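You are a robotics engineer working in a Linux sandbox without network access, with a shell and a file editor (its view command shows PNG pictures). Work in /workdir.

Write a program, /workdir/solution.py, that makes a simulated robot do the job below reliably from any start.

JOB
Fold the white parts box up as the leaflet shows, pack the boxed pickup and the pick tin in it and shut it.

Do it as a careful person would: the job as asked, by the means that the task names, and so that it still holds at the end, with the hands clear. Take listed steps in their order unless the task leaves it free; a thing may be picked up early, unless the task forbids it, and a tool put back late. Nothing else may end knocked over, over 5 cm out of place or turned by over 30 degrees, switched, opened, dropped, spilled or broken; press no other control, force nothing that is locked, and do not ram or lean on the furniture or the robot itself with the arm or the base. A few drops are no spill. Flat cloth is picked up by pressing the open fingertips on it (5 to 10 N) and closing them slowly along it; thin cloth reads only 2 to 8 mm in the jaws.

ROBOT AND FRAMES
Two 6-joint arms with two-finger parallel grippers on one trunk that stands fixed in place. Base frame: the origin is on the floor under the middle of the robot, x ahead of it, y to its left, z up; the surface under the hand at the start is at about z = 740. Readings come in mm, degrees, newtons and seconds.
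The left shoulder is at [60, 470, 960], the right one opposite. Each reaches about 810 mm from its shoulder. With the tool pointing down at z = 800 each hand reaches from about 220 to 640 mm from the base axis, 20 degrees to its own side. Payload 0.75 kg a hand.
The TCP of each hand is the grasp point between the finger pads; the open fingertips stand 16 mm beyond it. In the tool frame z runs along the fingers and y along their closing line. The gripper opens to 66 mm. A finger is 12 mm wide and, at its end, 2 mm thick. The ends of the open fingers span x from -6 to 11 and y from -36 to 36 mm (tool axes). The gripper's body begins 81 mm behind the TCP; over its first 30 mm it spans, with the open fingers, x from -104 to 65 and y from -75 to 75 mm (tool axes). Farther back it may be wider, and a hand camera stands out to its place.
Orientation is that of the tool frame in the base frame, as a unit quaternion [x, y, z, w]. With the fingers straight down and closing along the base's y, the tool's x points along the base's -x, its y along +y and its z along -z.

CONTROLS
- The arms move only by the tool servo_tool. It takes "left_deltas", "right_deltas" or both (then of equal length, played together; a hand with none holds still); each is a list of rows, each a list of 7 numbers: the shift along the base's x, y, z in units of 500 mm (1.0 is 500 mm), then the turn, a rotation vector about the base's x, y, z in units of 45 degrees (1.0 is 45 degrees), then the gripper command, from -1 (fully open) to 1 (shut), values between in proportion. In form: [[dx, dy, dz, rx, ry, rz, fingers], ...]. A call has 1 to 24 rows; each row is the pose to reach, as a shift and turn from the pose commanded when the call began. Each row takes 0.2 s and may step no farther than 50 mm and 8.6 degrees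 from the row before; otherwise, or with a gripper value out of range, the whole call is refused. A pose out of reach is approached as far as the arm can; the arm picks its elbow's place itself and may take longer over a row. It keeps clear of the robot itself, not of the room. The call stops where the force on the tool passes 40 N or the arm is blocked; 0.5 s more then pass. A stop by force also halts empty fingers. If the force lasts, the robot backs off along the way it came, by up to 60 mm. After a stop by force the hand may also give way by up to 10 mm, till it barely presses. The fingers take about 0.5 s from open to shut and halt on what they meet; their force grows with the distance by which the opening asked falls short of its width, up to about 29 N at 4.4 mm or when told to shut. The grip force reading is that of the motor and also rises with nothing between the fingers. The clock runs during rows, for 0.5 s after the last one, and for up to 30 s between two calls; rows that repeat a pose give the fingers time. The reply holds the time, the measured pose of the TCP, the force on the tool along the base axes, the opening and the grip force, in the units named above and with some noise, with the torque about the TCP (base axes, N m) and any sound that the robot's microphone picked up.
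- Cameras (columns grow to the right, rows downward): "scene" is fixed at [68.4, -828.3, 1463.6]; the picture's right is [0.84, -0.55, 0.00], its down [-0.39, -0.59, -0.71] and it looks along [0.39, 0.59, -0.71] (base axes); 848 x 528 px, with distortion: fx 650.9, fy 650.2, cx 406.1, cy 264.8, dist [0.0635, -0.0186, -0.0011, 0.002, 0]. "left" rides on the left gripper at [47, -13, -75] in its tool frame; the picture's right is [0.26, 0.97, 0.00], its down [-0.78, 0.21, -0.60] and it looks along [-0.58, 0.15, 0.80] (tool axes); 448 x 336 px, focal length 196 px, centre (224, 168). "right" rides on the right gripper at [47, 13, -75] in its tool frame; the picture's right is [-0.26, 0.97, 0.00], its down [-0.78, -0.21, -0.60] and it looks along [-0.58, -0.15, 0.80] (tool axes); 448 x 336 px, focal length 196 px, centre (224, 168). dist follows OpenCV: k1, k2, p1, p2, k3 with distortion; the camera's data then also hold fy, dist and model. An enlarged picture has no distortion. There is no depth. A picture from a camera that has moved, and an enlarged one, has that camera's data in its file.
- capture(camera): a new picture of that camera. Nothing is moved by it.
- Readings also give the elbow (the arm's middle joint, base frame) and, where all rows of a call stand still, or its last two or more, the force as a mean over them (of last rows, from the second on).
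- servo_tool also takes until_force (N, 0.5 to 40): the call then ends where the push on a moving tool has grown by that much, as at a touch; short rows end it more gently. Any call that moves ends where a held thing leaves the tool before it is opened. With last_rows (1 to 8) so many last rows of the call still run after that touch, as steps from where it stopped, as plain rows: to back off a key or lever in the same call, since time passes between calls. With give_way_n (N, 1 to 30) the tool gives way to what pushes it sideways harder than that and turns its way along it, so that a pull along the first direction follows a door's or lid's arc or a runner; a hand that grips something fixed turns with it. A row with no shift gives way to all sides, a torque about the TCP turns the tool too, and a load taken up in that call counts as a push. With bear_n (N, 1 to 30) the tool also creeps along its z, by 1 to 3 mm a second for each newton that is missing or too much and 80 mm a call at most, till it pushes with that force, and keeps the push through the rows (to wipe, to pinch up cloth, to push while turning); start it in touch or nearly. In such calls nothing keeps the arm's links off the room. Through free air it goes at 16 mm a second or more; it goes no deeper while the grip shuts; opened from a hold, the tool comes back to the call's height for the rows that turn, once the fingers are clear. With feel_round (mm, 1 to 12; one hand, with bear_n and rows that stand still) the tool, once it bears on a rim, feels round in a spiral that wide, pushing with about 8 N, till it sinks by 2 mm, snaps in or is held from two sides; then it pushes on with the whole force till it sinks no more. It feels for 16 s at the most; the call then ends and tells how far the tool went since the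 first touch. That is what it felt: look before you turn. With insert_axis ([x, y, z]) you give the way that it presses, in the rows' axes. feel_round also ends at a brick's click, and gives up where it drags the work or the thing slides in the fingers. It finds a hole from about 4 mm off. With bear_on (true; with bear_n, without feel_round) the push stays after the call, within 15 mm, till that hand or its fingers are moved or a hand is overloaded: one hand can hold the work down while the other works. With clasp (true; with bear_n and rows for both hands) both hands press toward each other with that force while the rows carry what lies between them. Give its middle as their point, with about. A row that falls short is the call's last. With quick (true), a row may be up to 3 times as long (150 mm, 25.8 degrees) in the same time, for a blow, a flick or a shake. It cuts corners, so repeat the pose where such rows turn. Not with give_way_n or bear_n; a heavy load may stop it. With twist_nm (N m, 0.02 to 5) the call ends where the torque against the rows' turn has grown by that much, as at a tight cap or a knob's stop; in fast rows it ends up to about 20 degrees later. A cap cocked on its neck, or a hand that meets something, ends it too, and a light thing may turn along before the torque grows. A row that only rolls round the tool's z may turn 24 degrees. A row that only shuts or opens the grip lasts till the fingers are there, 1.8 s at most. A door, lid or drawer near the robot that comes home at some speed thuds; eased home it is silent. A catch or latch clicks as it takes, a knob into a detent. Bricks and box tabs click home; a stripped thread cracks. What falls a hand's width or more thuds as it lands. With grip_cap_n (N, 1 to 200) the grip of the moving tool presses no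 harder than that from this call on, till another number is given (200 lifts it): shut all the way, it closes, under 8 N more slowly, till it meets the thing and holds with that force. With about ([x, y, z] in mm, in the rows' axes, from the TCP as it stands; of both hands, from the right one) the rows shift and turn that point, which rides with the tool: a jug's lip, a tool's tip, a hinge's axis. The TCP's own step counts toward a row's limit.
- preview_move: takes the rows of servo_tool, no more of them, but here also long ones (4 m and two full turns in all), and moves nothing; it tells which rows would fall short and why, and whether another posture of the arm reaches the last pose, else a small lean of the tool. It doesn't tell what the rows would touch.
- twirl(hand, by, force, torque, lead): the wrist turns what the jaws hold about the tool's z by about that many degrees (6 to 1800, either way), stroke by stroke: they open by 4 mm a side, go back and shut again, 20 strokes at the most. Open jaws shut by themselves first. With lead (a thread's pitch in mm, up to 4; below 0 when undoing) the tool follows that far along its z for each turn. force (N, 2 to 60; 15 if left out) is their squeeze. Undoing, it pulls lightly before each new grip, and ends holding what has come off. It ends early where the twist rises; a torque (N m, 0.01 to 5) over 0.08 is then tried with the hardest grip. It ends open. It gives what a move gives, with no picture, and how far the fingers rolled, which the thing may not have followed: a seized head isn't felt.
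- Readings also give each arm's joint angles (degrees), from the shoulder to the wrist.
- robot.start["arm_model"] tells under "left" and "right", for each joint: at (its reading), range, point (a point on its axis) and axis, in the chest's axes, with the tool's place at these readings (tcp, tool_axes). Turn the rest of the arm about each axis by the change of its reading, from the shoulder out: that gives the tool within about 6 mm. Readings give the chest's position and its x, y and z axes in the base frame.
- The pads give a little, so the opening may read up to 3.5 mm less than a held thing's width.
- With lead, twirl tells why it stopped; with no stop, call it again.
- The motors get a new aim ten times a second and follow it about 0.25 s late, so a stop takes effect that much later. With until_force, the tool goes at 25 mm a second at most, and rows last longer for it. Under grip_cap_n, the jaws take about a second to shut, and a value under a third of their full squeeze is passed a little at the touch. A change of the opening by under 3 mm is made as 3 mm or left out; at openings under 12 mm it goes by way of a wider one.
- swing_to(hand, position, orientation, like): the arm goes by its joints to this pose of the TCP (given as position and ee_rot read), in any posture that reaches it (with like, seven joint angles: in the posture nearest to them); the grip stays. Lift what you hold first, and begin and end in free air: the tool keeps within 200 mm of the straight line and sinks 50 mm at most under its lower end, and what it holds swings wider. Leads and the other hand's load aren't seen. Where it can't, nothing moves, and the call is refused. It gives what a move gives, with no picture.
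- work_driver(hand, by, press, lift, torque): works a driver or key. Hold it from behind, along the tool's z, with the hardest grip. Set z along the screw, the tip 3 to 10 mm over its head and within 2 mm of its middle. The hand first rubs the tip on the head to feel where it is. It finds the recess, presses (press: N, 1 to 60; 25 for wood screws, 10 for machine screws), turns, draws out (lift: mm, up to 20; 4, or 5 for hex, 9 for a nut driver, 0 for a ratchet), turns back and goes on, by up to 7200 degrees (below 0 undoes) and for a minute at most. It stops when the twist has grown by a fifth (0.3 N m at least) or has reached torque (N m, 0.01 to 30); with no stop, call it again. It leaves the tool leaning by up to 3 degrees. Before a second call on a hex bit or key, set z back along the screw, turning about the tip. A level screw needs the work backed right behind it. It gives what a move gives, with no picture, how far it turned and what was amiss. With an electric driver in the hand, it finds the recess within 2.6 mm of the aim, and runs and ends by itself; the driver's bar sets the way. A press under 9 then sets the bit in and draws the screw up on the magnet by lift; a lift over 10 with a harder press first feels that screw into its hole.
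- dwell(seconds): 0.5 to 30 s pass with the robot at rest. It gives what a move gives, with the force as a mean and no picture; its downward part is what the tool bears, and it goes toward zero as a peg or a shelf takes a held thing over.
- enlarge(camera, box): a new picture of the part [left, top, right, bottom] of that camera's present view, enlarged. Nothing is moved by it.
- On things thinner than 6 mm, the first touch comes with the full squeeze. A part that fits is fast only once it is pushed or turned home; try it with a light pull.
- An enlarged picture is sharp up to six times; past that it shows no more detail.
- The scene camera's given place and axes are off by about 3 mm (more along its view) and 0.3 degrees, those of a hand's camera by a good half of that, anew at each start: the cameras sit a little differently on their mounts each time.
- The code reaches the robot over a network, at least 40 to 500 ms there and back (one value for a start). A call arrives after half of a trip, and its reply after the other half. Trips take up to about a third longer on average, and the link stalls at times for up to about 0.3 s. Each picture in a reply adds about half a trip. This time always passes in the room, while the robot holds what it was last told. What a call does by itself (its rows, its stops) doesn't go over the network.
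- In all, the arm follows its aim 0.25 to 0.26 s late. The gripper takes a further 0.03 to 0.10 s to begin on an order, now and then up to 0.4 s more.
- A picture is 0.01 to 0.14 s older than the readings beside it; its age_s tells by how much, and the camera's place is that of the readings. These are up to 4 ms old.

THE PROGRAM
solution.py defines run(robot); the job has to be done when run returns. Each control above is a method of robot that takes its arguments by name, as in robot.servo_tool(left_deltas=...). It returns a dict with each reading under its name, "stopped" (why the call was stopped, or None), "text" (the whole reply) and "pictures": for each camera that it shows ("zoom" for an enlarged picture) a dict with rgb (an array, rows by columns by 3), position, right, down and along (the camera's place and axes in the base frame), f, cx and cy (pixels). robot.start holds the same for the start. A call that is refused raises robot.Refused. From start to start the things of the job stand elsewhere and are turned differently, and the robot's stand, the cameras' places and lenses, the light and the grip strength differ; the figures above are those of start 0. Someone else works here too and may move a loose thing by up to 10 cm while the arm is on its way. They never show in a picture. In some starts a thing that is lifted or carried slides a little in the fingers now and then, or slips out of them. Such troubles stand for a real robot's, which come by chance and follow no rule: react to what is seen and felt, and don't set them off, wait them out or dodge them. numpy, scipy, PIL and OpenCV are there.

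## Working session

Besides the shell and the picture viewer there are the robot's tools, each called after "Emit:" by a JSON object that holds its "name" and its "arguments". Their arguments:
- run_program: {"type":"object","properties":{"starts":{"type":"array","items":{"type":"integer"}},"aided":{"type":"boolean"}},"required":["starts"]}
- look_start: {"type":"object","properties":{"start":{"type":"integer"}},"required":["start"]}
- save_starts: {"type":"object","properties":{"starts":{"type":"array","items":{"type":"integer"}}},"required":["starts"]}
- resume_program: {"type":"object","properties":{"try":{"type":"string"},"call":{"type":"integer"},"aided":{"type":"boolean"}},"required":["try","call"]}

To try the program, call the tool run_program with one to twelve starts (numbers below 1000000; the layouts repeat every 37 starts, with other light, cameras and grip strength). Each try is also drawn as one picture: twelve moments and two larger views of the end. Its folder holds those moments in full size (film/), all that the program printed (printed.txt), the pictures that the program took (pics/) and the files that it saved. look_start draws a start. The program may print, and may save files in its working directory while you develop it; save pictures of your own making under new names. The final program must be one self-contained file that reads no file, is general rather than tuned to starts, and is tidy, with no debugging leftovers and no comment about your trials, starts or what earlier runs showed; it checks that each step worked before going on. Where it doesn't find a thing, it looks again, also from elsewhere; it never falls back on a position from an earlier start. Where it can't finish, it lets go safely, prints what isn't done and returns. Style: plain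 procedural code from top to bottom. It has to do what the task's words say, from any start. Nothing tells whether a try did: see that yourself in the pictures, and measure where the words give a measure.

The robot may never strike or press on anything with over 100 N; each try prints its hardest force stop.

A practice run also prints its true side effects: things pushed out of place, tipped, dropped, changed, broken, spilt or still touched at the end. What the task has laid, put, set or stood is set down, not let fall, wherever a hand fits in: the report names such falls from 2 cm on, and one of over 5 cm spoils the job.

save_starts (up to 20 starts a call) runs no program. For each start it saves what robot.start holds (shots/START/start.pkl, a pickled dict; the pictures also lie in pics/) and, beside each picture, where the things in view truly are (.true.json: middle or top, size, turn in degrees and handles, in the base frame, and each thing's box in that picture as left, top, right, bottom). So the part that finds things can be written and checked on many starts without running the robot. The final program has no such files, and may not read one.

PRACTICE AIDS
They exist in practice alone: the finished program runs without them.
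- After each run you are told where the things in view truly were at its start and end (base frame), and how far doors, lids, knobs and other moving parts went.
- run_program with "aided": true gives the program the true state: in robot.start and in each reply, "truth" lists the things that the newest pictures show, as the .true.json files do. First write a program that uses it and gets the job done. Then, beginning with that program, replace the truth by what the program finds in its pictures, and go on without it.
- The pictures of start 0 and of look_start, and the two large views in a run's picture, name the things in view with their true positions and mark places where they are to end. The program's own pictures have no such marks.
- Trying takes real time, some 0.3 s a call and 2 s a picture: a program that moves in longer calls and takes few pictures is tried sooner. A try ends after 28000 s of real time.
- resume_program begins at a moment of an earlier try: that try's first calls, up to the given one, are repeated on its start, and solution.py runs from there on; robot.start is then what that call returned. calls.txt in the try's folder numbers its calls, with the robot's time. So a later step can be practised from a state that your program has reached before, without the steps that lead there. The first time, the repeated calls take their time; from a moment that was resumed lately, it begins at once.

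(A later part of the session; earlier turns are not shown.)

```bash
cd /workdir && cat src/f_fold.py
```

```text
# ---------------------------------------------------------------- sliding the blank

MIDDLE, HALF_DIAGONAL = np.array([0., -70., 0.]), 272.      # of the flat blank


def grip_for(hand, spots, shift, spin):
    """The margin and the hold with which a hand best slides the blank by one of some spots."""
    return easiest(hand, holds(hand, spots), lambda option: [
        (point, option[1], tip_of(), 0) for point in (option[0], turn(0, 0, spin) @ option[0] + shift)])


def drag(grips, shift, spin, force):
    """Press closed fingertips on the blank and shift and turn it, in its own frame; False if they are stopped."""
    log('  slide', MEAN[:3], shift, spin, {hand: (round(grip[0]), grip[1] and grip[1][0]) for hand, grip in grips.items()})  # DEV
    count, plans = int(max(2, (np.linalg.norm(shift) + 4 * abs(spin)) / 8)), {}
    if min(margin for margin, _ in grips.values()) < 0:
        raise Failed('no hand can slide the box')
    for hand, (_, hold) in grips.items():
        touch_down(hand, *hold, lowest_tip(hold[1]), 0, force)
    for hand, (_, (point, R)) in grips.items():
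        path = [turn(0, 0, part * spin) @ point + part * shift for part in np.linspace(0, 1, count + 1)]
        plans[hand] = [step_at(hand, b, R, lowest_tip(R), 0, force * (.45 * unit(b - a) - UP)) for a, b in zip(path, path[1:])]
        plans[hand].append(step_at(hand, path[-1], R, lowest_tip(R), 0, -force * UP))
    done = play(plans)
    for hand in grips: rep('  slid', hand)  # DEV
    lift_off(*grips)
    if done:
        MEAN[PLACE] += turn(0, 0, MEAN[2]) @ shift + [0, 0, spin]
    return done


def slide(goal, force):
    """Slide the blank toward a place (x, y, turn); turning takes both hands."""
    shift, spin = np.r_[goal[:2] - MEAN[:2], 0] @ turn(0, 0, MEAN[2]), np.clip(goal[2] - MEAN[2], -35, 35)
    front = [(0, 110), (0, 165), (55, 110), (55, 165)] if angle('front') + angle('top') < 2 else []
    empty = not any(packed(item) for item in PLACES)
    grips = {'left': grip_for('left', front + [(0, 20), (35, 20)] * empty, shift, spin),
             'right': grip_for('right', [(0, -210), (0, -160), (35, -210)], shift, spin)}
    if abs(spin) < 2.5 or min(margin for margin, _ in grips.values()) < 3:
        spin, floor = 0., [(0, -20), (35, -20)] * empty
        grips = {'right': grip_for('right', floor + [(0, -160), (0, -210)], shift, spin)}
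        if grips['right'][0] < 3:
            grips = {'left': grip_for('left', floor + front, shift, spin)}
    return drag(grips, shift, spin, force)


def turning_point():
    """A point with room for the blank all round it; its ends may pass under the robot's plate."""
    things = covered_by(NOW['overview'], [item_corners(item, PLACES[item]) for item in PLACES], 3)
    blocked = things | (NOW['room'] < 0) & (PLAN[..., 0] > NOW['edge'] + 25)
    room = np.minimum(distance_from(blocked), np.linalg.norm(PLAN[..., :2], axis=2) - ROBOT_POST) - HALF_DIAGONAL
    handy = (PLAN[..., 0] > max(290, NOW['edge'] + 90)) & (np.abs(PLAN[..., 1]) < 240)
    score = np.where(handy, np.minimum(room, 25) - np.linalg.norm(PLAN[..., :2] - [400, 0], axis=2) / 20, -np.inf)
    cell = np.unravel_index(score.argmax(), score.shape)
    log('  pivot', PLAN[cell], room[cell])  # DEV
    if room[cell] < -10:
        raise Failed('there is no room to turn the box round')
    return PLAN[cell]


def turn_round():
    """Turn a flat blank whose lid lies to the left, stroke by stroke, with a hand on either side of its middle."""
    spots = [(u, v) for u in (-55, 0, 55) for v in range(-260, 170, 35)]
    spots += [(u, v) for u in (-112, 112) for v in (-110, -50, 0, 50)]
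    for _ in range(14):
        if abs(MEAN[2]) < 20:
            return
        away = in_box(turning_point()) - MIDDLE
        spin = np.clip(-MEAN[2], -32, 32) * (np.linalg.norm(away) < 25)
        shift, grips = away + MIDDLE - turn(0, 0, spin) @ MIDDLE, {}
        for hand in HANDS:
            best = MIDDLE + [20, 120 * np.sign(SHOULDER[hand][1]), 0] @ turn(0, 0, MEAN[2] + spin / 2)
            grips[hand] = grip_for(hand, sorted(spots, key=lambda spot: np.linalg.norm(spot - best[:2]))[:4], shift, spin)
        drag(grips, shift, spin, 9)
        park(*HANDS)
        find_blank()
    raise Failed('the box does not turn round')


def work_x(panel=''):
    """The floor's x for work on a panel: well on the bench, and as far off a near leaflet as that panel allows."""
    foot = PLAN[(NOW['leaflet'] < 0) & (np.abs(PLAN[..., 1] + 100) < 180), 0].min(initial=999)
    by_foot = {'far': (302, 356, 356, 392), 'near': (387, 392, 392, 392)}.get(panel.split(' ')[0], (348, 392, 392, 392))
    return max(np.interp(foot, (465, 530, 554, 590), by_foot), NOW['edge'] + 98)


def bring_to(y, panel=''):
    """Slide the blank, square to the bench, to where a panel is in reach."""
    goal, corners = np.array([work_x(panel), y, 0]), in_box(np.vstack(panel_corners()))
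    for aside, points in ((FRONT_WORK, corners), (PACKING, corners[corners[:, 2] > 20])):
        if not panel.startswith('far') and NOW['leaflet'][cells(points + goal)].min(initial=99) < 5:
            goal[1] = max(y, aside)
    if goal[0] < 330:       # the hand then finds room only past the leaflet's end
        goal[1] = max(y, FRONT_WORK)
    force, anew = 9., NOW.pop('retrying', False)
    for attempt in range(8):
        miss = MEAN[PLACE] - goal
        too_near = panel.startswith('near') and MEAN[0] - np.mean(PANELS[panel][3], 0)[1] * sin(MEAN[2]) < 380
        if (np.abs(miss) < [12, 20, 6]).all() and not too_near and (attempt or not anew):
            return
        let_go()
        inside = {item: in_box(PLACES[item][[0, 1, 3]]) for item in PLACES if packed(item)}
        if not slide(goal + [6 * too_near, 0, 0], force):
            force = max(4, force - 3)
        park(*HANDS)
        find_blank()
        for item, spot in inside.items():
            PLACES[item][:2] = MEAN[:2] + (turn(0, 0, MEAN[2]) @ spot)[:2]
    raise Failed('the box does not slide to its place')


# ---------------------------------------------------------------- folding with one hand
# One fingertip presses on the card inside a crease. The other takes the panel by its cut edge,
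# and the hand rolls about the first. Card springs back to about 0.6 of a fold, so it takes a
# few bites, and the last one folds the panel far over.

PINCHES = {     # crease: a point on it, the way out from it, the panel's width, the hand's dip toward its edge
    'far side': ((86.5, -15), (1, 0), 51.7, 4.), 'near side': ((-86.5, -15), (-1, 0), 51.7, 3.6),
    'far wing': ((82.5, -222), (1, 0), 44., 2.8), 'near wing': ((-82.5, -222), (-1, 0), 44., 2.8),
    'flap': ((0, -287), (0, -1), 44.7, 2.8), 'top': ((0, 132.5), (0, 1), 56.8, 3.2)}


def bite(hand, crease, fold, overfold, attempt):
    """Roll up a panel that stands at the angle fold, a high one to overfold; gives where it should come to rest,
    and whether it stayed in the jaws. The hand dips toward an edge that lies flat, differently at each attempt."""
    hinge, out, width, dip = PINCHES[crease]
    out = np.r_[out, 0.]
    reach, depth = width * cos(fold) + HALF_CARD * sin(fold), max(0, width * sin(fold) - 3)
    spare = 5 if fold < 55 else 9
    inset = np.clip(FULL - spare - reach, 5, 12 if fold < 10 else 45)
    most = min(42, np.degrees(np.arctan2(27, inset)))
    anchor = np.r_[hinge, 2 * HALF_CARD] - inset * out
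    gap = min(FULL, inset + reach + spare)

    def sticking(roll):
        """The panel's angle while its edge stays on the finger where it was taken."""
        return roll + np.degrees(np.arcsin(min(.95, (depth + inset * sin(roll)) / width)))

    def span(roll, fold):
        """The opening at which the outer finger holds the panel at an angle."""
        if fold - roll < 90:
            return width * cos(fold - roll) + HALF_CARD * sin(fold - roll) + inset * cos(roll) - 3 * sin(roll)
        return (HALF_CARD + inset * sin(fold) + 3.3 * cos(fold)) / sin(fold - roll)

    def pose(option, roll, gap):
        finger, sideways = option
        tip = tip_of(gap, finger) + [6 * finger * np.sign(sideways), 0, 0]
        return anchor, leaning(out, finger, -roll, sideways), tip, gap

    def steps(stages, squeeze):
        return {hand: [step_at(hand, *pose(option, roll, gap)[:3], max(0, gap - squeeze), (roll / 14 - 17) * UP)
                       for roll, gap in stages]}

    rolling = [(roll, span(roll, sticking(roll))) for roll in np.linspace(0, most, 18)]
    while -width * cos(overfold) > inset - 2 + (width * sin(overfold) - HALF_CARD) * sin(most) / cos(most):
        overfold -= 1
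    closing = [(most, gap) for gap in np.linspace(rolling[-1][1], span(most, overfold), 9)[1:]] if fold > 32 else []
    option = choose(hand, SIDEWAYS, lambda option: [pose(option, *stage) for stage in [(0, gap)] + rolling[5::4] + closing[-1:]],
                    least=-4 * (crease == 'near wing'))
    tilt = np.interp(fold, [2, 10], [-dip + (0, .8, -.7)[attempt % 3], 0])
    touch_down(hand, *pose(option, tilt, gap), 17)
    rep(f'bite {crease} {fold:.0f}', hand, pose(option, 0, gap)[2])  # DEV
    if not closing:
        play(steps([(tilt, inset + reach)], FULL), grip_cap_n=10.5)
        log(f'  gripped {opening(hand)} expected {inset + reach:.1f}')  # DEV
        play(steps(rolling if fold < 12 else rolling[1::2], FULL))
    elif play(steps([(0, inset + reach)] + rolling[1::2], 2), grip_cap_n=10):
        play(steps(closing, 2), grip_cap_n=18)
    rep(f'done inset {inset:.0f}', hand, pose(option, 0, opening(hand))[2])  # DEV
    tip, held = pose(option, 0, FULL)[2], opening(hand) > 30
    for _ in range(3):
        gap = min(FULL, opening(hand) + 2)
        anchor, R = tool_in_box(hand, pose(option, 0, gap)[2])
        plan = [step_at(hand, anchor, R, pose(option, 0, gap)[2], gap, -5 * UP)
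                for gap in np.linspace(gap, FULL, 2 + int((FULL - gap) / 7))[1:]]
        plan = line(hand, anchor + 3 * UP, R, tip, FULL, after=plan + plan[-1:])
        away = above(hand, anchor - 45 * R[:, 2] + 45 * UP, R, tip, 0)
        if play({hand: line(hand, away, R, tip, FULL, pace=20, after=plan)}):
            break
    return max(fold, .6 * (overfold if closing else sticking(most)) - 6), held


def fold_up(hand, crease, goal, overfold, y):
    """Bite after bite, till the panel rests at the goal's angle or higher."""
    for attempt in itertools.count():
        if angle(crease) >= goal:
            return
        if attempt == 10:
            raise Failed(f'the {crease} does not stay up')
        bring_to(y, crease)
        fold = angle(crease)
        rest, _ = bite(hand, crease, fold, overfold, attempt)
        ears = {ear: (-26, angle(ear), 4) for ear in carried_by(crease)[1:] if rest > 60}
        measure(hand, **{crease: (max(fold - 15, -2), rest, min(rest + 14, 97))}, **ears)


def curl_inner_wall():
    """Two good bites bend the inner wall up far enough for a fingertip to get under it."""
    good = 0
    for attempt in itertools.count():
        fold = angle('top') + angle('inner')
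        if fold >= 13:
            return
        if attempt == 5:
            raise Failed('the inner wall does not come up')
        bring_to(FRONT_WORK)
        good += bite('left', 'top', fold, 100, attempt)[1]
        expect(FOLD['top'], 4 if fold < 4 else 9, .5)
        measure('left', inner=(-10, angle('top'), 56))
        if good > 1 and angle('top') + angle('inner') < 16:     # so small a fold is hard to see
            expect([FOLD['top'], FOLD['inner']], 9, 1)


# ---------------------------------------------------------------- folding with both hands

def on_side_wall(side, v, R, fold, force=0., off=0.):
    """Closed fingertips on a side wall's outer face, near its edge, or some mm farther out."""
    inward = np.array([-1. if side == 'far' else 1., 0, 0])
    along, across = sin(fold) * UP - cos(fold) * inward, sin(fold) * inward + cos(fold) * UP
    return [0, v, HALF_CARD] - (86.5 + off) * inward + 43 * along - HALF_CARD * across, R, tip_of(), 0, force * across


def press_side(hand, side, overfold):
    """Press a standing side wall far over, so that it springs back to upright; gives how far."""
    pose = partial(on_side_wall, side, -15)
    start = min(52, angle(side + ' side') - 18), 0, 12 * (side == 'far')
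    options = [(abs(lean) / 3 + abs(back) / 3, turn(lean, 0, 0) @ turn(0, back, 0) @ turn(0, 0, yaw) @ DOWN)
               for lean in (0, 12, 24) for back in (0, -12) for yaw in (90, -90)]
    R = choose(hand, options, lambda R: [pose(R, *start)[:4], pose(R, 170)[:4]])
    fly(hand, *pose(R, *start)[:4], check=True)
    play({hand: through(hand, [pose(R, *stage) for stage in ((70, 0), (90, .5), (110, 1.5), (130, 2.5), (145, 4))])})
    for force in range(5, 27, 2):
        free = play({hand: through(hand, [pose(R, overfold + 2, force)])})
        u, _, z = tool_in_box(hand, tip_of())[0]
        fold = 183 - np.degrees(np.arctan2(z - HALF_CARD, 86.5 - abs(u)))
        if force > 12: rep(f'press {side} {force} {fold:.1f}', hand)  # DEV
        if not free or fold > overfold - .7:
            break
    play({hand: through(hand, [pose(R, *stage) for stage in ((150, 2), (130, 1), (110, 0), (90, 0), (65, 0))])})
    play({hand: rise(hand, 95)})
    measure(hand, **{side + ' side': (68, 89, 98)}, **{f'{side} {end} ear': (-44, -26, 0) for end in ('front', 'back')})
    if doubt(side + ' side') > 2.5:
        raise Failed(f'the {side} side is not seen standing')
    return fold


def square_sides(hand):
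    """Nudge the side walls upright; ears that lean out with them would jam the inner wall."""
    options = [(lean / 3, turn(-lean, 0, 0) @ turn(0, 0, yaw) @ DOWN) for lean in (0, 12, 24) for yaw in (90, -90)]
    for side in ('far', 'near'):
        margin, R = easiest(hand, options, lambda R: [on_side_wall(side, 45, R, fold)[:4] for fold in (64, 90)])
        if margin > 0:
            fly(hand, *on_side_wall(side, 45, R, 64)[:4], height=120)
            stages = (78, 0), (88, 1), (89, 1.5), (89, 1.5), (78, 0), (64, 0)
            if play({hand: through(hand, [on_side_wall(side, 45, R, *stage) for stage in stages], 4)}):
                expect(FOLD[side + ' side'], 90.5, 1)
            rep('  squared', hand)  # DEV


def fold_ear(hand, side, end):
    """Low down, the outer finger sweeps an ear in; then the inner one pinches it flat to the side wall."""
    s, e = (1 if side == 'far' else -1), (1 if end == 'front' else -1)
    inward, onward = np.array([-s, 0, 0.]), np.array([0, e, 0.])
    ear = f'{side} {end} ear'

    def pose(option, outer, fold, gap, force=0.):
        """One finger's corner on the ear's outer face; the inner one has the other outside the wall."""
        finger, lean = option
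        along, across = sin(fold) * inward + cos(fold) * onward, cos(fold) * inward - sin(fold) * onward
        point = np.array([s * 86.5, e * 79, 9.5 + 15 * sin(lean)]) + 44 * along - HALF_CARD * across
        gap += 0 if outer else 44 * sin(fold)
        R = leaning(inward, finger, -4 if outer else 4, s * e * lean)
        tip = tip_of(gap, finger if outer else -finger) - [6 * np.sign(onward @ R[:, 0]), 0, 0]
        return point, R, tip, gap, force * across

    sweep = [(True, min(angle(ear), -28) - 24, 44), (True, 0, 36, .5)] + [(True, fold, 30, 1.2) for fold in range(20, 101, 20)]
    sweep += [(True, fold, 30) for fold in (80, 55, 30)]
    pinch = [(False, max(angle(ear), 50) - 25, 17)] + [(False, fold, 9, 1) for fold in (60, 80, 100)]
    pinch += [(False, 120, 6), (False, 140, 4), (False, 158, 2), (False, 175, 0), (False, 176, 0), (False, 177, 0)]
    pinch += [(False, 150, 8), (False, 120, 12), (False, 95, 14), (False, 70, 15)]
    stroke = sweep if angle(ear) < 42 else pinch
    options = [(abs(lean - 20) / 2, (finger, lean)) for finger in (1, -1) for lean in (12, 20, 28)]
    option = choose(hand, options, lambda option: [pose(option, *stage)[:4] for stage in stroke[::3]])
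    fly(hand, *pose(option, *stroke[0])[:4], height=80, check=True)
    for first in range(1, len(stroke), 3):
        for _ in range(2):
            if play({hand: through(hand, [pose(option, *stage) for stage in stroke[first:first + 3]])}, grip_cap_n=15):
                break
            if first > 6:
                break
        rep(ear, hand, pose(option, *stroke[first:first + 3][-1])[2])  # DEV
    play({hand: rise(hand, 95)})
    wall = {side + ' side': (78, angle(side + ' side'), 94)}
    measure(hand, **wall, **{ear: (-36, 53, 70) if stroke is sweep else (30, 95, 104)})


def on_inner_wall(option, folds, along, force=0., off=0., low=14.):
    """One fingertip on the inner wall's outer face, some way along from its crease; the other backs the front wall, low down."""
    finger, sideways = option
    frames = panel_frames(np.r_[folds, np.zeros(11)])
    axes, shift = frames['inner']
    point = axes @ [0, 139.5 + along, -HALF_CARD] + shift + off * FRONTWARD
    across, up = 83.1 - point[1], point[2] - low
    if sum(folds) < 165:
        lean, gap = np.interp(folds[0], [0, 60], [42, 55]), np.interp(folds[0], [15, 75], [0, FULL])
    else:
        lean, gap = np.clip(np.degrees(np.arctan2(up, across)), 0, 55), min(FULL, np.hypot(up, across))
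    return point, leaning(FRONTWARD, finger, lean, sideways), tip_of(gap, finger), gap, force * axes[:, 2]


def on_front_wall(option, fold, force=0., off=0.):
    """The lower fingertip on the front wall's outer face, with the upper one well over the inner wall."""
    finger, sideways = option
    axes, shift = frames_with(front=fold)['front']
    point = axes @ [0, 81.6 + 36, -HALF_CARD] + shift + off * FRONTWARD
    return point, leaning(FRONTWARD, finger, 55, sideways), tip_of(FULL, -finger), FULL, force * axes[:, 2]


def stroke_front(hand, stages, folds=()):
    """Push the front wall through some folds, if any, then the inner wall through some stages."""
    def poses(option):
        return [on_front_wall(option, *fold) for fold in folds] + [on_inner_wall(option, *stage) for stage in stages]

    option = choose(hand, SIDEWAYS, lambda option: [pose[:4] for pose in poses(option)[::3]],
                    frames_with(front=90, top=90, inner=90))
    fly(hand, *poses(option)[0][:4], height=145, check=True)
    follow(hand, poses(option)[1:], grip_cap_n=200)
    return option


def raise_front(hand):
    """A fingertip under the curled inner wall raises the front wall, far enough for it to stay half up."""
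    front, top, inner = now = angle('front'), angle('top'), angle('inner')
    stages = [(now, 36, 0, 32), (now, 36, .5, 8)]
    stages += [((fold, top + 9, inner + 14), 36, 1.5) for fold in (15, 30, 45, 60, 74, 86) if fold > front]
    stroke_front(hand, stages + [((fold, top + 3, inner + 4), 36) for fold in (58, 28)])
    play({hand: rise(hand, 140)})
    expect(FOLD['top'], top + 5, 2)
    measure(hand, front=(front, 44, 60), inner=(inner - 8, inner + 3, inner + 20))


def flatten_inner_wall(hand):
    """Press an inner wall that has come up too far back on the bench; it then springs to half the angle."""
    def pose(R, fold, force=0., off=0.):
        axes, shift = frames_with(front=0, top=0, inner=fold)['inner']
        return axes @ [0, 177, HALF_CARD] + shift - off * FRONTWARD, R, tip_of(), 0, -force * axes[:, 2]

    curl = angle('top') + angle('inner')
    stages = [(curl + 15, 0, 12)] + [(fold, 2.5) for fold in (60, 45, 30, 15) if fold < curl] + [(0, 6), (0, 6)]
    stages += [(fold, 0) for fold in (15, 30, 45)] + [(55, 0, 6)]
    options = [(lean / 3, turn(-lean, 0, 0) @ turn(0, 0, yaw) @ DOWN) for lean in (0, 10) for yaw in (0, 180)]
    R = choose(hand, options, lambda R: [pose(R, *stage)[:4] for stage in stages[::2]])
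    fly(hand, *pose(R, *stages[0])[:4], check=True)
    follow(hand, [pose(R, *stage) for stage in stages[1:]])
    play({hand: rise(hand, 95)})
    expect(FOLD['top'], 6, .5)
    measure(hand, inner=(4, curl / 2, curl))


def break_wall_top(hand):
    """Clamp the inner wall and the narrow top together and bend them over, so that the top's crease gives.
    It would else stay stiff and leave all the fold to its neighbour."""
    def pose(option, front, top, inner, gap, along=3.):
        finger, sideways = option
        frames = frames_with(front=front, top=top, inner=inner)
        axes, shift = frames['top' if along < 7 else 'inner']
        R = leaning(FRONTWARD, finger, 90 - front - top - inner, sideways)
        return axes @ [0, 132.5 + along, 0] + shift, R, tip_of() + [6 * finger * np.sign(sideways), 0, 0], gap, NO_PUSH

    front, top, inner = now = angle('front'), angle('top'), angle('inner')
    bent = [(40, fold, 0, 0) for fold in (35, 50) if fold > top + inner] + [(35, 65, 0, 0), (30, 80, 0, 0)]
    stages = [(*now, 56, 75), (*now, 46, 30), (*now, 30), (front, top + inner, 0, 0)] + bent
    stages += [(38, 55, 0, 0), (42, 40, 4, 0), (42, 38, 8, 44), (42, 38, 8, 56, 75)]
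    option = choose(hand, SIDEWAYS, lambda option: [pose(option, *stage)[:4] for stage in stages])
    fly(hand, *pose(option, *stages[0])[:4], height=130)
    follow(hand, [pose(option, *stage) for stage in stages[1:]], grip_cap_n=200)
    expect(FOLD['inner'], min(inner, 12), 3)
    measure(hand, front=(25, 42, 56), top=(0, 40, 56))


def pinch_front(hand, finger, sideways):
    """Close the double wall. The hand rocks as it squeezes, to lift the tabs, which would else wedge on the floor."""
    height = tool_in_box(hand, tip_of(opening(hand), finger))[0][2]

    def rock(lean, gap):
        point = np.array([0, 83.1 - max(gap, min(opening(hand), gap + 12), 8) / 2, height])
        play({hand: line(hand, point, leaning(FRONTWARD, finger, lean, sideways), tip_of(), gap, least=4)})
        fine(f'pinch {lean}')  # DEV

    for lean, gap in ((-2, 28), (2, 20), (6, 12), (6, 0), (0, 0)):
        rock(lean, gap)
    for _ in range(4):
        if opening(hand) > 9.5:
            for lean in (-6, 0, 7, 0):
                rock(lean, 0)
    return height


def roll_front(hand):
    """Roll the inner wall over the ears, pinch the double wall and drag its tabs into their slots; False if it does not close."""
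    front, top, inner = now = angle('front'), angle('top'), angle('inner')
    if top + inner < 75:
        folds, stages = [], [(now, 22, 0, 45), (now, 22, 0, 20), (now, 22, .5, 5)]
        stages += [((fold, top + 5, inner + 5), 22, 1.5) for fold in (62, 76) if fold > front]
        stages += [((86, max(top + 5, 42), 32), 22, 2), ((87, 60, 32), 23, 3), ((87, 78, 32), 26, 3), ((88, 86, 38), 34, 2)]
    else:
        folds = [(40, 0, 36), (40, 0), (55, 1), (72, 2), (90, 3.5)]
        stages = [((90, 50, 38), 32, 0, 0, 32), ((90, 64, 48), 36, .5, 0, 28), ((90, 74, 50), 40, 1, 0, 20)]
    finger, sideways = stroke_front(hand, stages + [((90, 84, 52), 43), ((90, 86, 64), 43)], folds)
    point, R = np.array([0, 78.5, pinch_front(hand, finger, sideways)]), leaning(FRONTWARD, finger, 0, sideways)
    closed = 6 < opening(hand) < 11
    if closed:
        for down, force, squeeze in ((0, 8, 18), (2, 14, 18), (4, 16, 14), (6, 14, 10)):
            play({hand: line(hand, point - down * UP, R, tip_of(), 0, -force * UP, least=5)}, grip_cap_n=squeeze)
            fine('drag')  # DEV
        play({hand: line(hand, point - 6 * UP, R, tip_of(), 30, -6 * UP, least=3)})
    else:
        play({hand: line(hand, point, R, tip_of(), 56, least=5)})
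    play({hand: rise(hand, 95)})
    fine('up')  # DEV
    return closed


def lock_front(hand):
    """Press the top of the double wall square over each tab; True if both have clicked into their slots."""
    for u in (47, -47):
        point = np.array([u, 76.5, 55.])
        R = choose(hand, postures(hand, point, (-90, 90)), lambda R: [(point, R, tip_of(), 0)])
        touch_down(hand, point, R, lowest_tip(R), 0, 3)
        for force in (12, 20, 25, 25):
            if not play({hand: line(hand, point, R, lowest_tip(R), 0, -force * UP, least=5)}):
                break
        fine('lock')  # DEV
        lift_off(hand)
    return NOW['clicks'] >= 2
```

```bash
cd /workdir && cat src/i_run.py; cat dev/final.py
```

```text
# ---------------------------------------------------------------- the job

SIDE_WORK, FRONT_WORK, PACKING, LID_WORK = -95., -35., 10., -55.    # the floor's y at which each part is in reach
SIDES = ('near', 'far')
LID_PARTS = {'far wing': (-2, 96), 'near wing': (-2, 96), 'flap': (-2, 80)}


def survey():
    """With the arms aside, find the blank and the things to pack, and map the bench."""
    find_blank(0)
    picture = photo('scene')
    for item in ITEMS:
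        see_item(picture, item)
    map_room(picture)


def get_ready():
    survey()
    for hand in HANDS:
        calibrate(hand)
    survey()


def make_room():
    clear_way()
    if abs(MEAN[2]) > 45:
        turn_round()


def raise_side(side):
    crease, overfold = side + ' side', 155.5 if side == 'far' else 157.
    fold_up('right', crease, 62, 147, SIDE_WORK)
    for _ in range(4):
        if angle(crease) < 87.8:
            bring_to(SIDE_WORK, crease)
            hold_down('left', [(0, 160), (0, 110)])
            overfold = min(164, press_side('right', side, overfold) + np.clip(90 - angle(crease), 0, 5))
    let_go()
    if angle(crease) < 85:
        raise Failed(f'the {crease} does not stay upright')


def turn_ear_in(side, end):
    ear = f'{side} {end} ear'
    hand, holder, y = ('right', 'left', SIDE_WORK) if end == 'back' else ('left', 'right', FRONT_WORK)
    for _ in range(5):
        if angle(ear) < 86:
            bring_to(y, ear)
            hold_down(holder, [(0, v * np.sign(SHOULDER[holder][1])) for v in (60, 110)])
            fold_ear(hand, side, end)
    if angle(ear) < 86:
        raise Failed(f'the {ear} does not stay in')
    if side == 'near':
        let_go()


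def close_front():
    if angle('front') < 10:
        NOW['clicks'] = 0
        curl_inner_wall()
    bring_to(FRONT_WORK)
    hold_down('right', [(0, -50), (0, -110)])
    checkpoint('curled')  # DEV
    for attempt in itertools.count():
        curl = angle('top') + angle('inner')
        if angle('front') >= 28 and (curl >= 75 or curl >= 42 and angle('top') >= 22):
            break
        if attempt == 7:
            raise Failed('the front wall does not stay bent')
        if angle('front') >= 28:
            break_wall_top('left')
        elif angle('front') < 10 and curl > 28:
            flatten_inner_wall('left')
        else:
            raise_front('left')
        hold_down('right', [(0, -50), (0, -110)])
    checkpoint('broken')  # DEV
    if angle('front') < 80:
        square_sides('left')
        if not roll_front('left'):
            expect(FOLD['top'], 55, 4)
            raise Failed('the inner wall does not go down')
    square = [FOLD[crease] for crease in ('front', 'far side', 'near side', 'far front ear', 'near front ear')]
    expect(square + [FOLD['top'], FOLD['inner']], [89.5] * 5 + [80, 99], [.7] * 5 + [4, 4])
    if not lock_front('left'):
        expect(FOLD['top'], 55, 4)
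        raise Failed('the tabs do not click home')
    expect(square + [FOLD['top'], FOLD['inner']], 89.7, .3)
    let_go()


def raise_wing(side):
    fold_up('right', side + ' wing', 90, 168, FRONT_WORK)


def raise_flap():
    """Bend the flap up, and see that both wings still stand."""
    for side in SIDES:
        raise_wing(side)
    fold_up('right', 'flap', 50, 100, FRONT_WORK)
    near = view_from('right', np.array([0., -215, 110]))
    park('right')
    if not look([close_up()] + [near] * bool(near), 3, LID_PARTS):
        raise Failed('the box is not where it was')
    if min(angle('far wing'), angle('near wing')) < 87 or angle('flap') < 47:
        raise Failed('the wings and the flap do not stay up')


def withdraw(hand):
    """Take the pressure off, back a hand out the way its fingers point, and park it."""
    point, R = tool_in_box(hand, tip_of())
    if hand == 'left' and any(holding(item) for item in ITEMS):
        play({hand: line(hand, np.r_[point[:2], 6], R, tip_of(), 0, pace=5)}, until_force=8)
        settle(hand)
        point = tool_in_box(hand, tip_of())[0]
    if point[2] < 150:
        if ARMS[hand]['torque'].any():
            lift_off(hand)
        point, R = tool_in_box(hand, tip_of())
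        gap = min(FULL, max(ARMS[hand]['gap'], opening(hand) + 8 * (opening(hand) > 2)))
        plan = line(hand, point, R, tip_of(), gap, least=2)
        away = above(hand, point - 45 * R[:, 2] + 15 * UP, R, tip_of(), 0)
        play({hand: line(hand, away, R, tip_of(), gap, pace=15, after=plan)})
    park(hand)


def let_go():
    """Withdraw both hands; if the right one is stopped, it goes again once the left is away."""
    with contextlib.suppress(Failed):
        withdraw('right')
    withdraw('left')
    withdraw('right')


STEPS = [       # the name, the work, and the creases that may stand anywhere in some range when it is broken off
    ('look round', get_ready, {}),
    ('make room', make_room, {}),
    *((f'raise the {side} side', partial(raise_side, side),
       {side + ' side': (-2, 98), side + ' front ear': (-48, 4), side + ' back ear': (-48, 4)}) for side in SIDES),
    *((f'turn in the {side} {end} ear', partial(turn_ear_in, side, end), {side + ' side': (76, 96), f'{side} {end} ear': (-48, 104)})
      for end in ('back', 'front') for side in SIDES[::-1]),
    ('close the front wall', close_front, {'front': (-2, 92), 'inner': (-10, 66)}),
    *((f'raise the {side} wing', partial(raise_wing, side), {side + ' wing': (-2, 96)}) for side in SIDES),
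    ('raise the flap', raise_flap, LID_PARTS),
    ('pack the box', pack, {}),
    ('shut the lid', shut, {'back': (-2, 92), 'lid': (-8, 96), 'flap': (20, 95)})]


def work(name, step, sprung):
    """Do a step, with a fresh look before each new attempt; False if it cannot be done."""
    for attempt in range(4):
        try:
            log('STEP', name, attempt)  # DEV
            NOW['retrying'] = attempt > 0
            if attempt:
                let_go()
                find_blank(8, sprung)
            step()
            return True
        except Exception as trouble:
            print(f'Trying to {name}: {trouble}.')
            log('FAILED', trouble, '' if isinstance(trouble, Failed) else __import__('traceback').format_exc())  # DEV
            DEV['fails'] = DEV.get('fails', 0) + 1  # DEV
            if DEV.get('strict') or DEV['fails'] > DEV.get('most', 99): return False  # DEV
    return False


def run(robot):
    start_up(robot)
    for hand in HANDS:
        choose_parking(hand)
    for number, step in enumerate(STEPS):
        if not work(*step):
            print('Not done:', ', '.join(name for name, _, _ in STEPS[number:]))
            with contextlib.suppress(Failed):
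                let_go()
            return
    print('The box is folded, packed and shut.')
import glob,re,ast,sys
text=''
for f in sorted(glob.glob('/workdir/src/[a-i]_*.py')):
    lines=[l for l in open(f).read().split('\n') if not l.rstrip().endswith('# DEV')]
    text+='\n'.join(lines).strip('\n')+'\n\n\n'
text=text.rstrip('\n')+'\n'
ast.parse(text); open(sys.argv[1] if len(sys.argv)>1 else '/workdir/solution.py','w').write(text); print(len(text.split('\n')),'lines')
```

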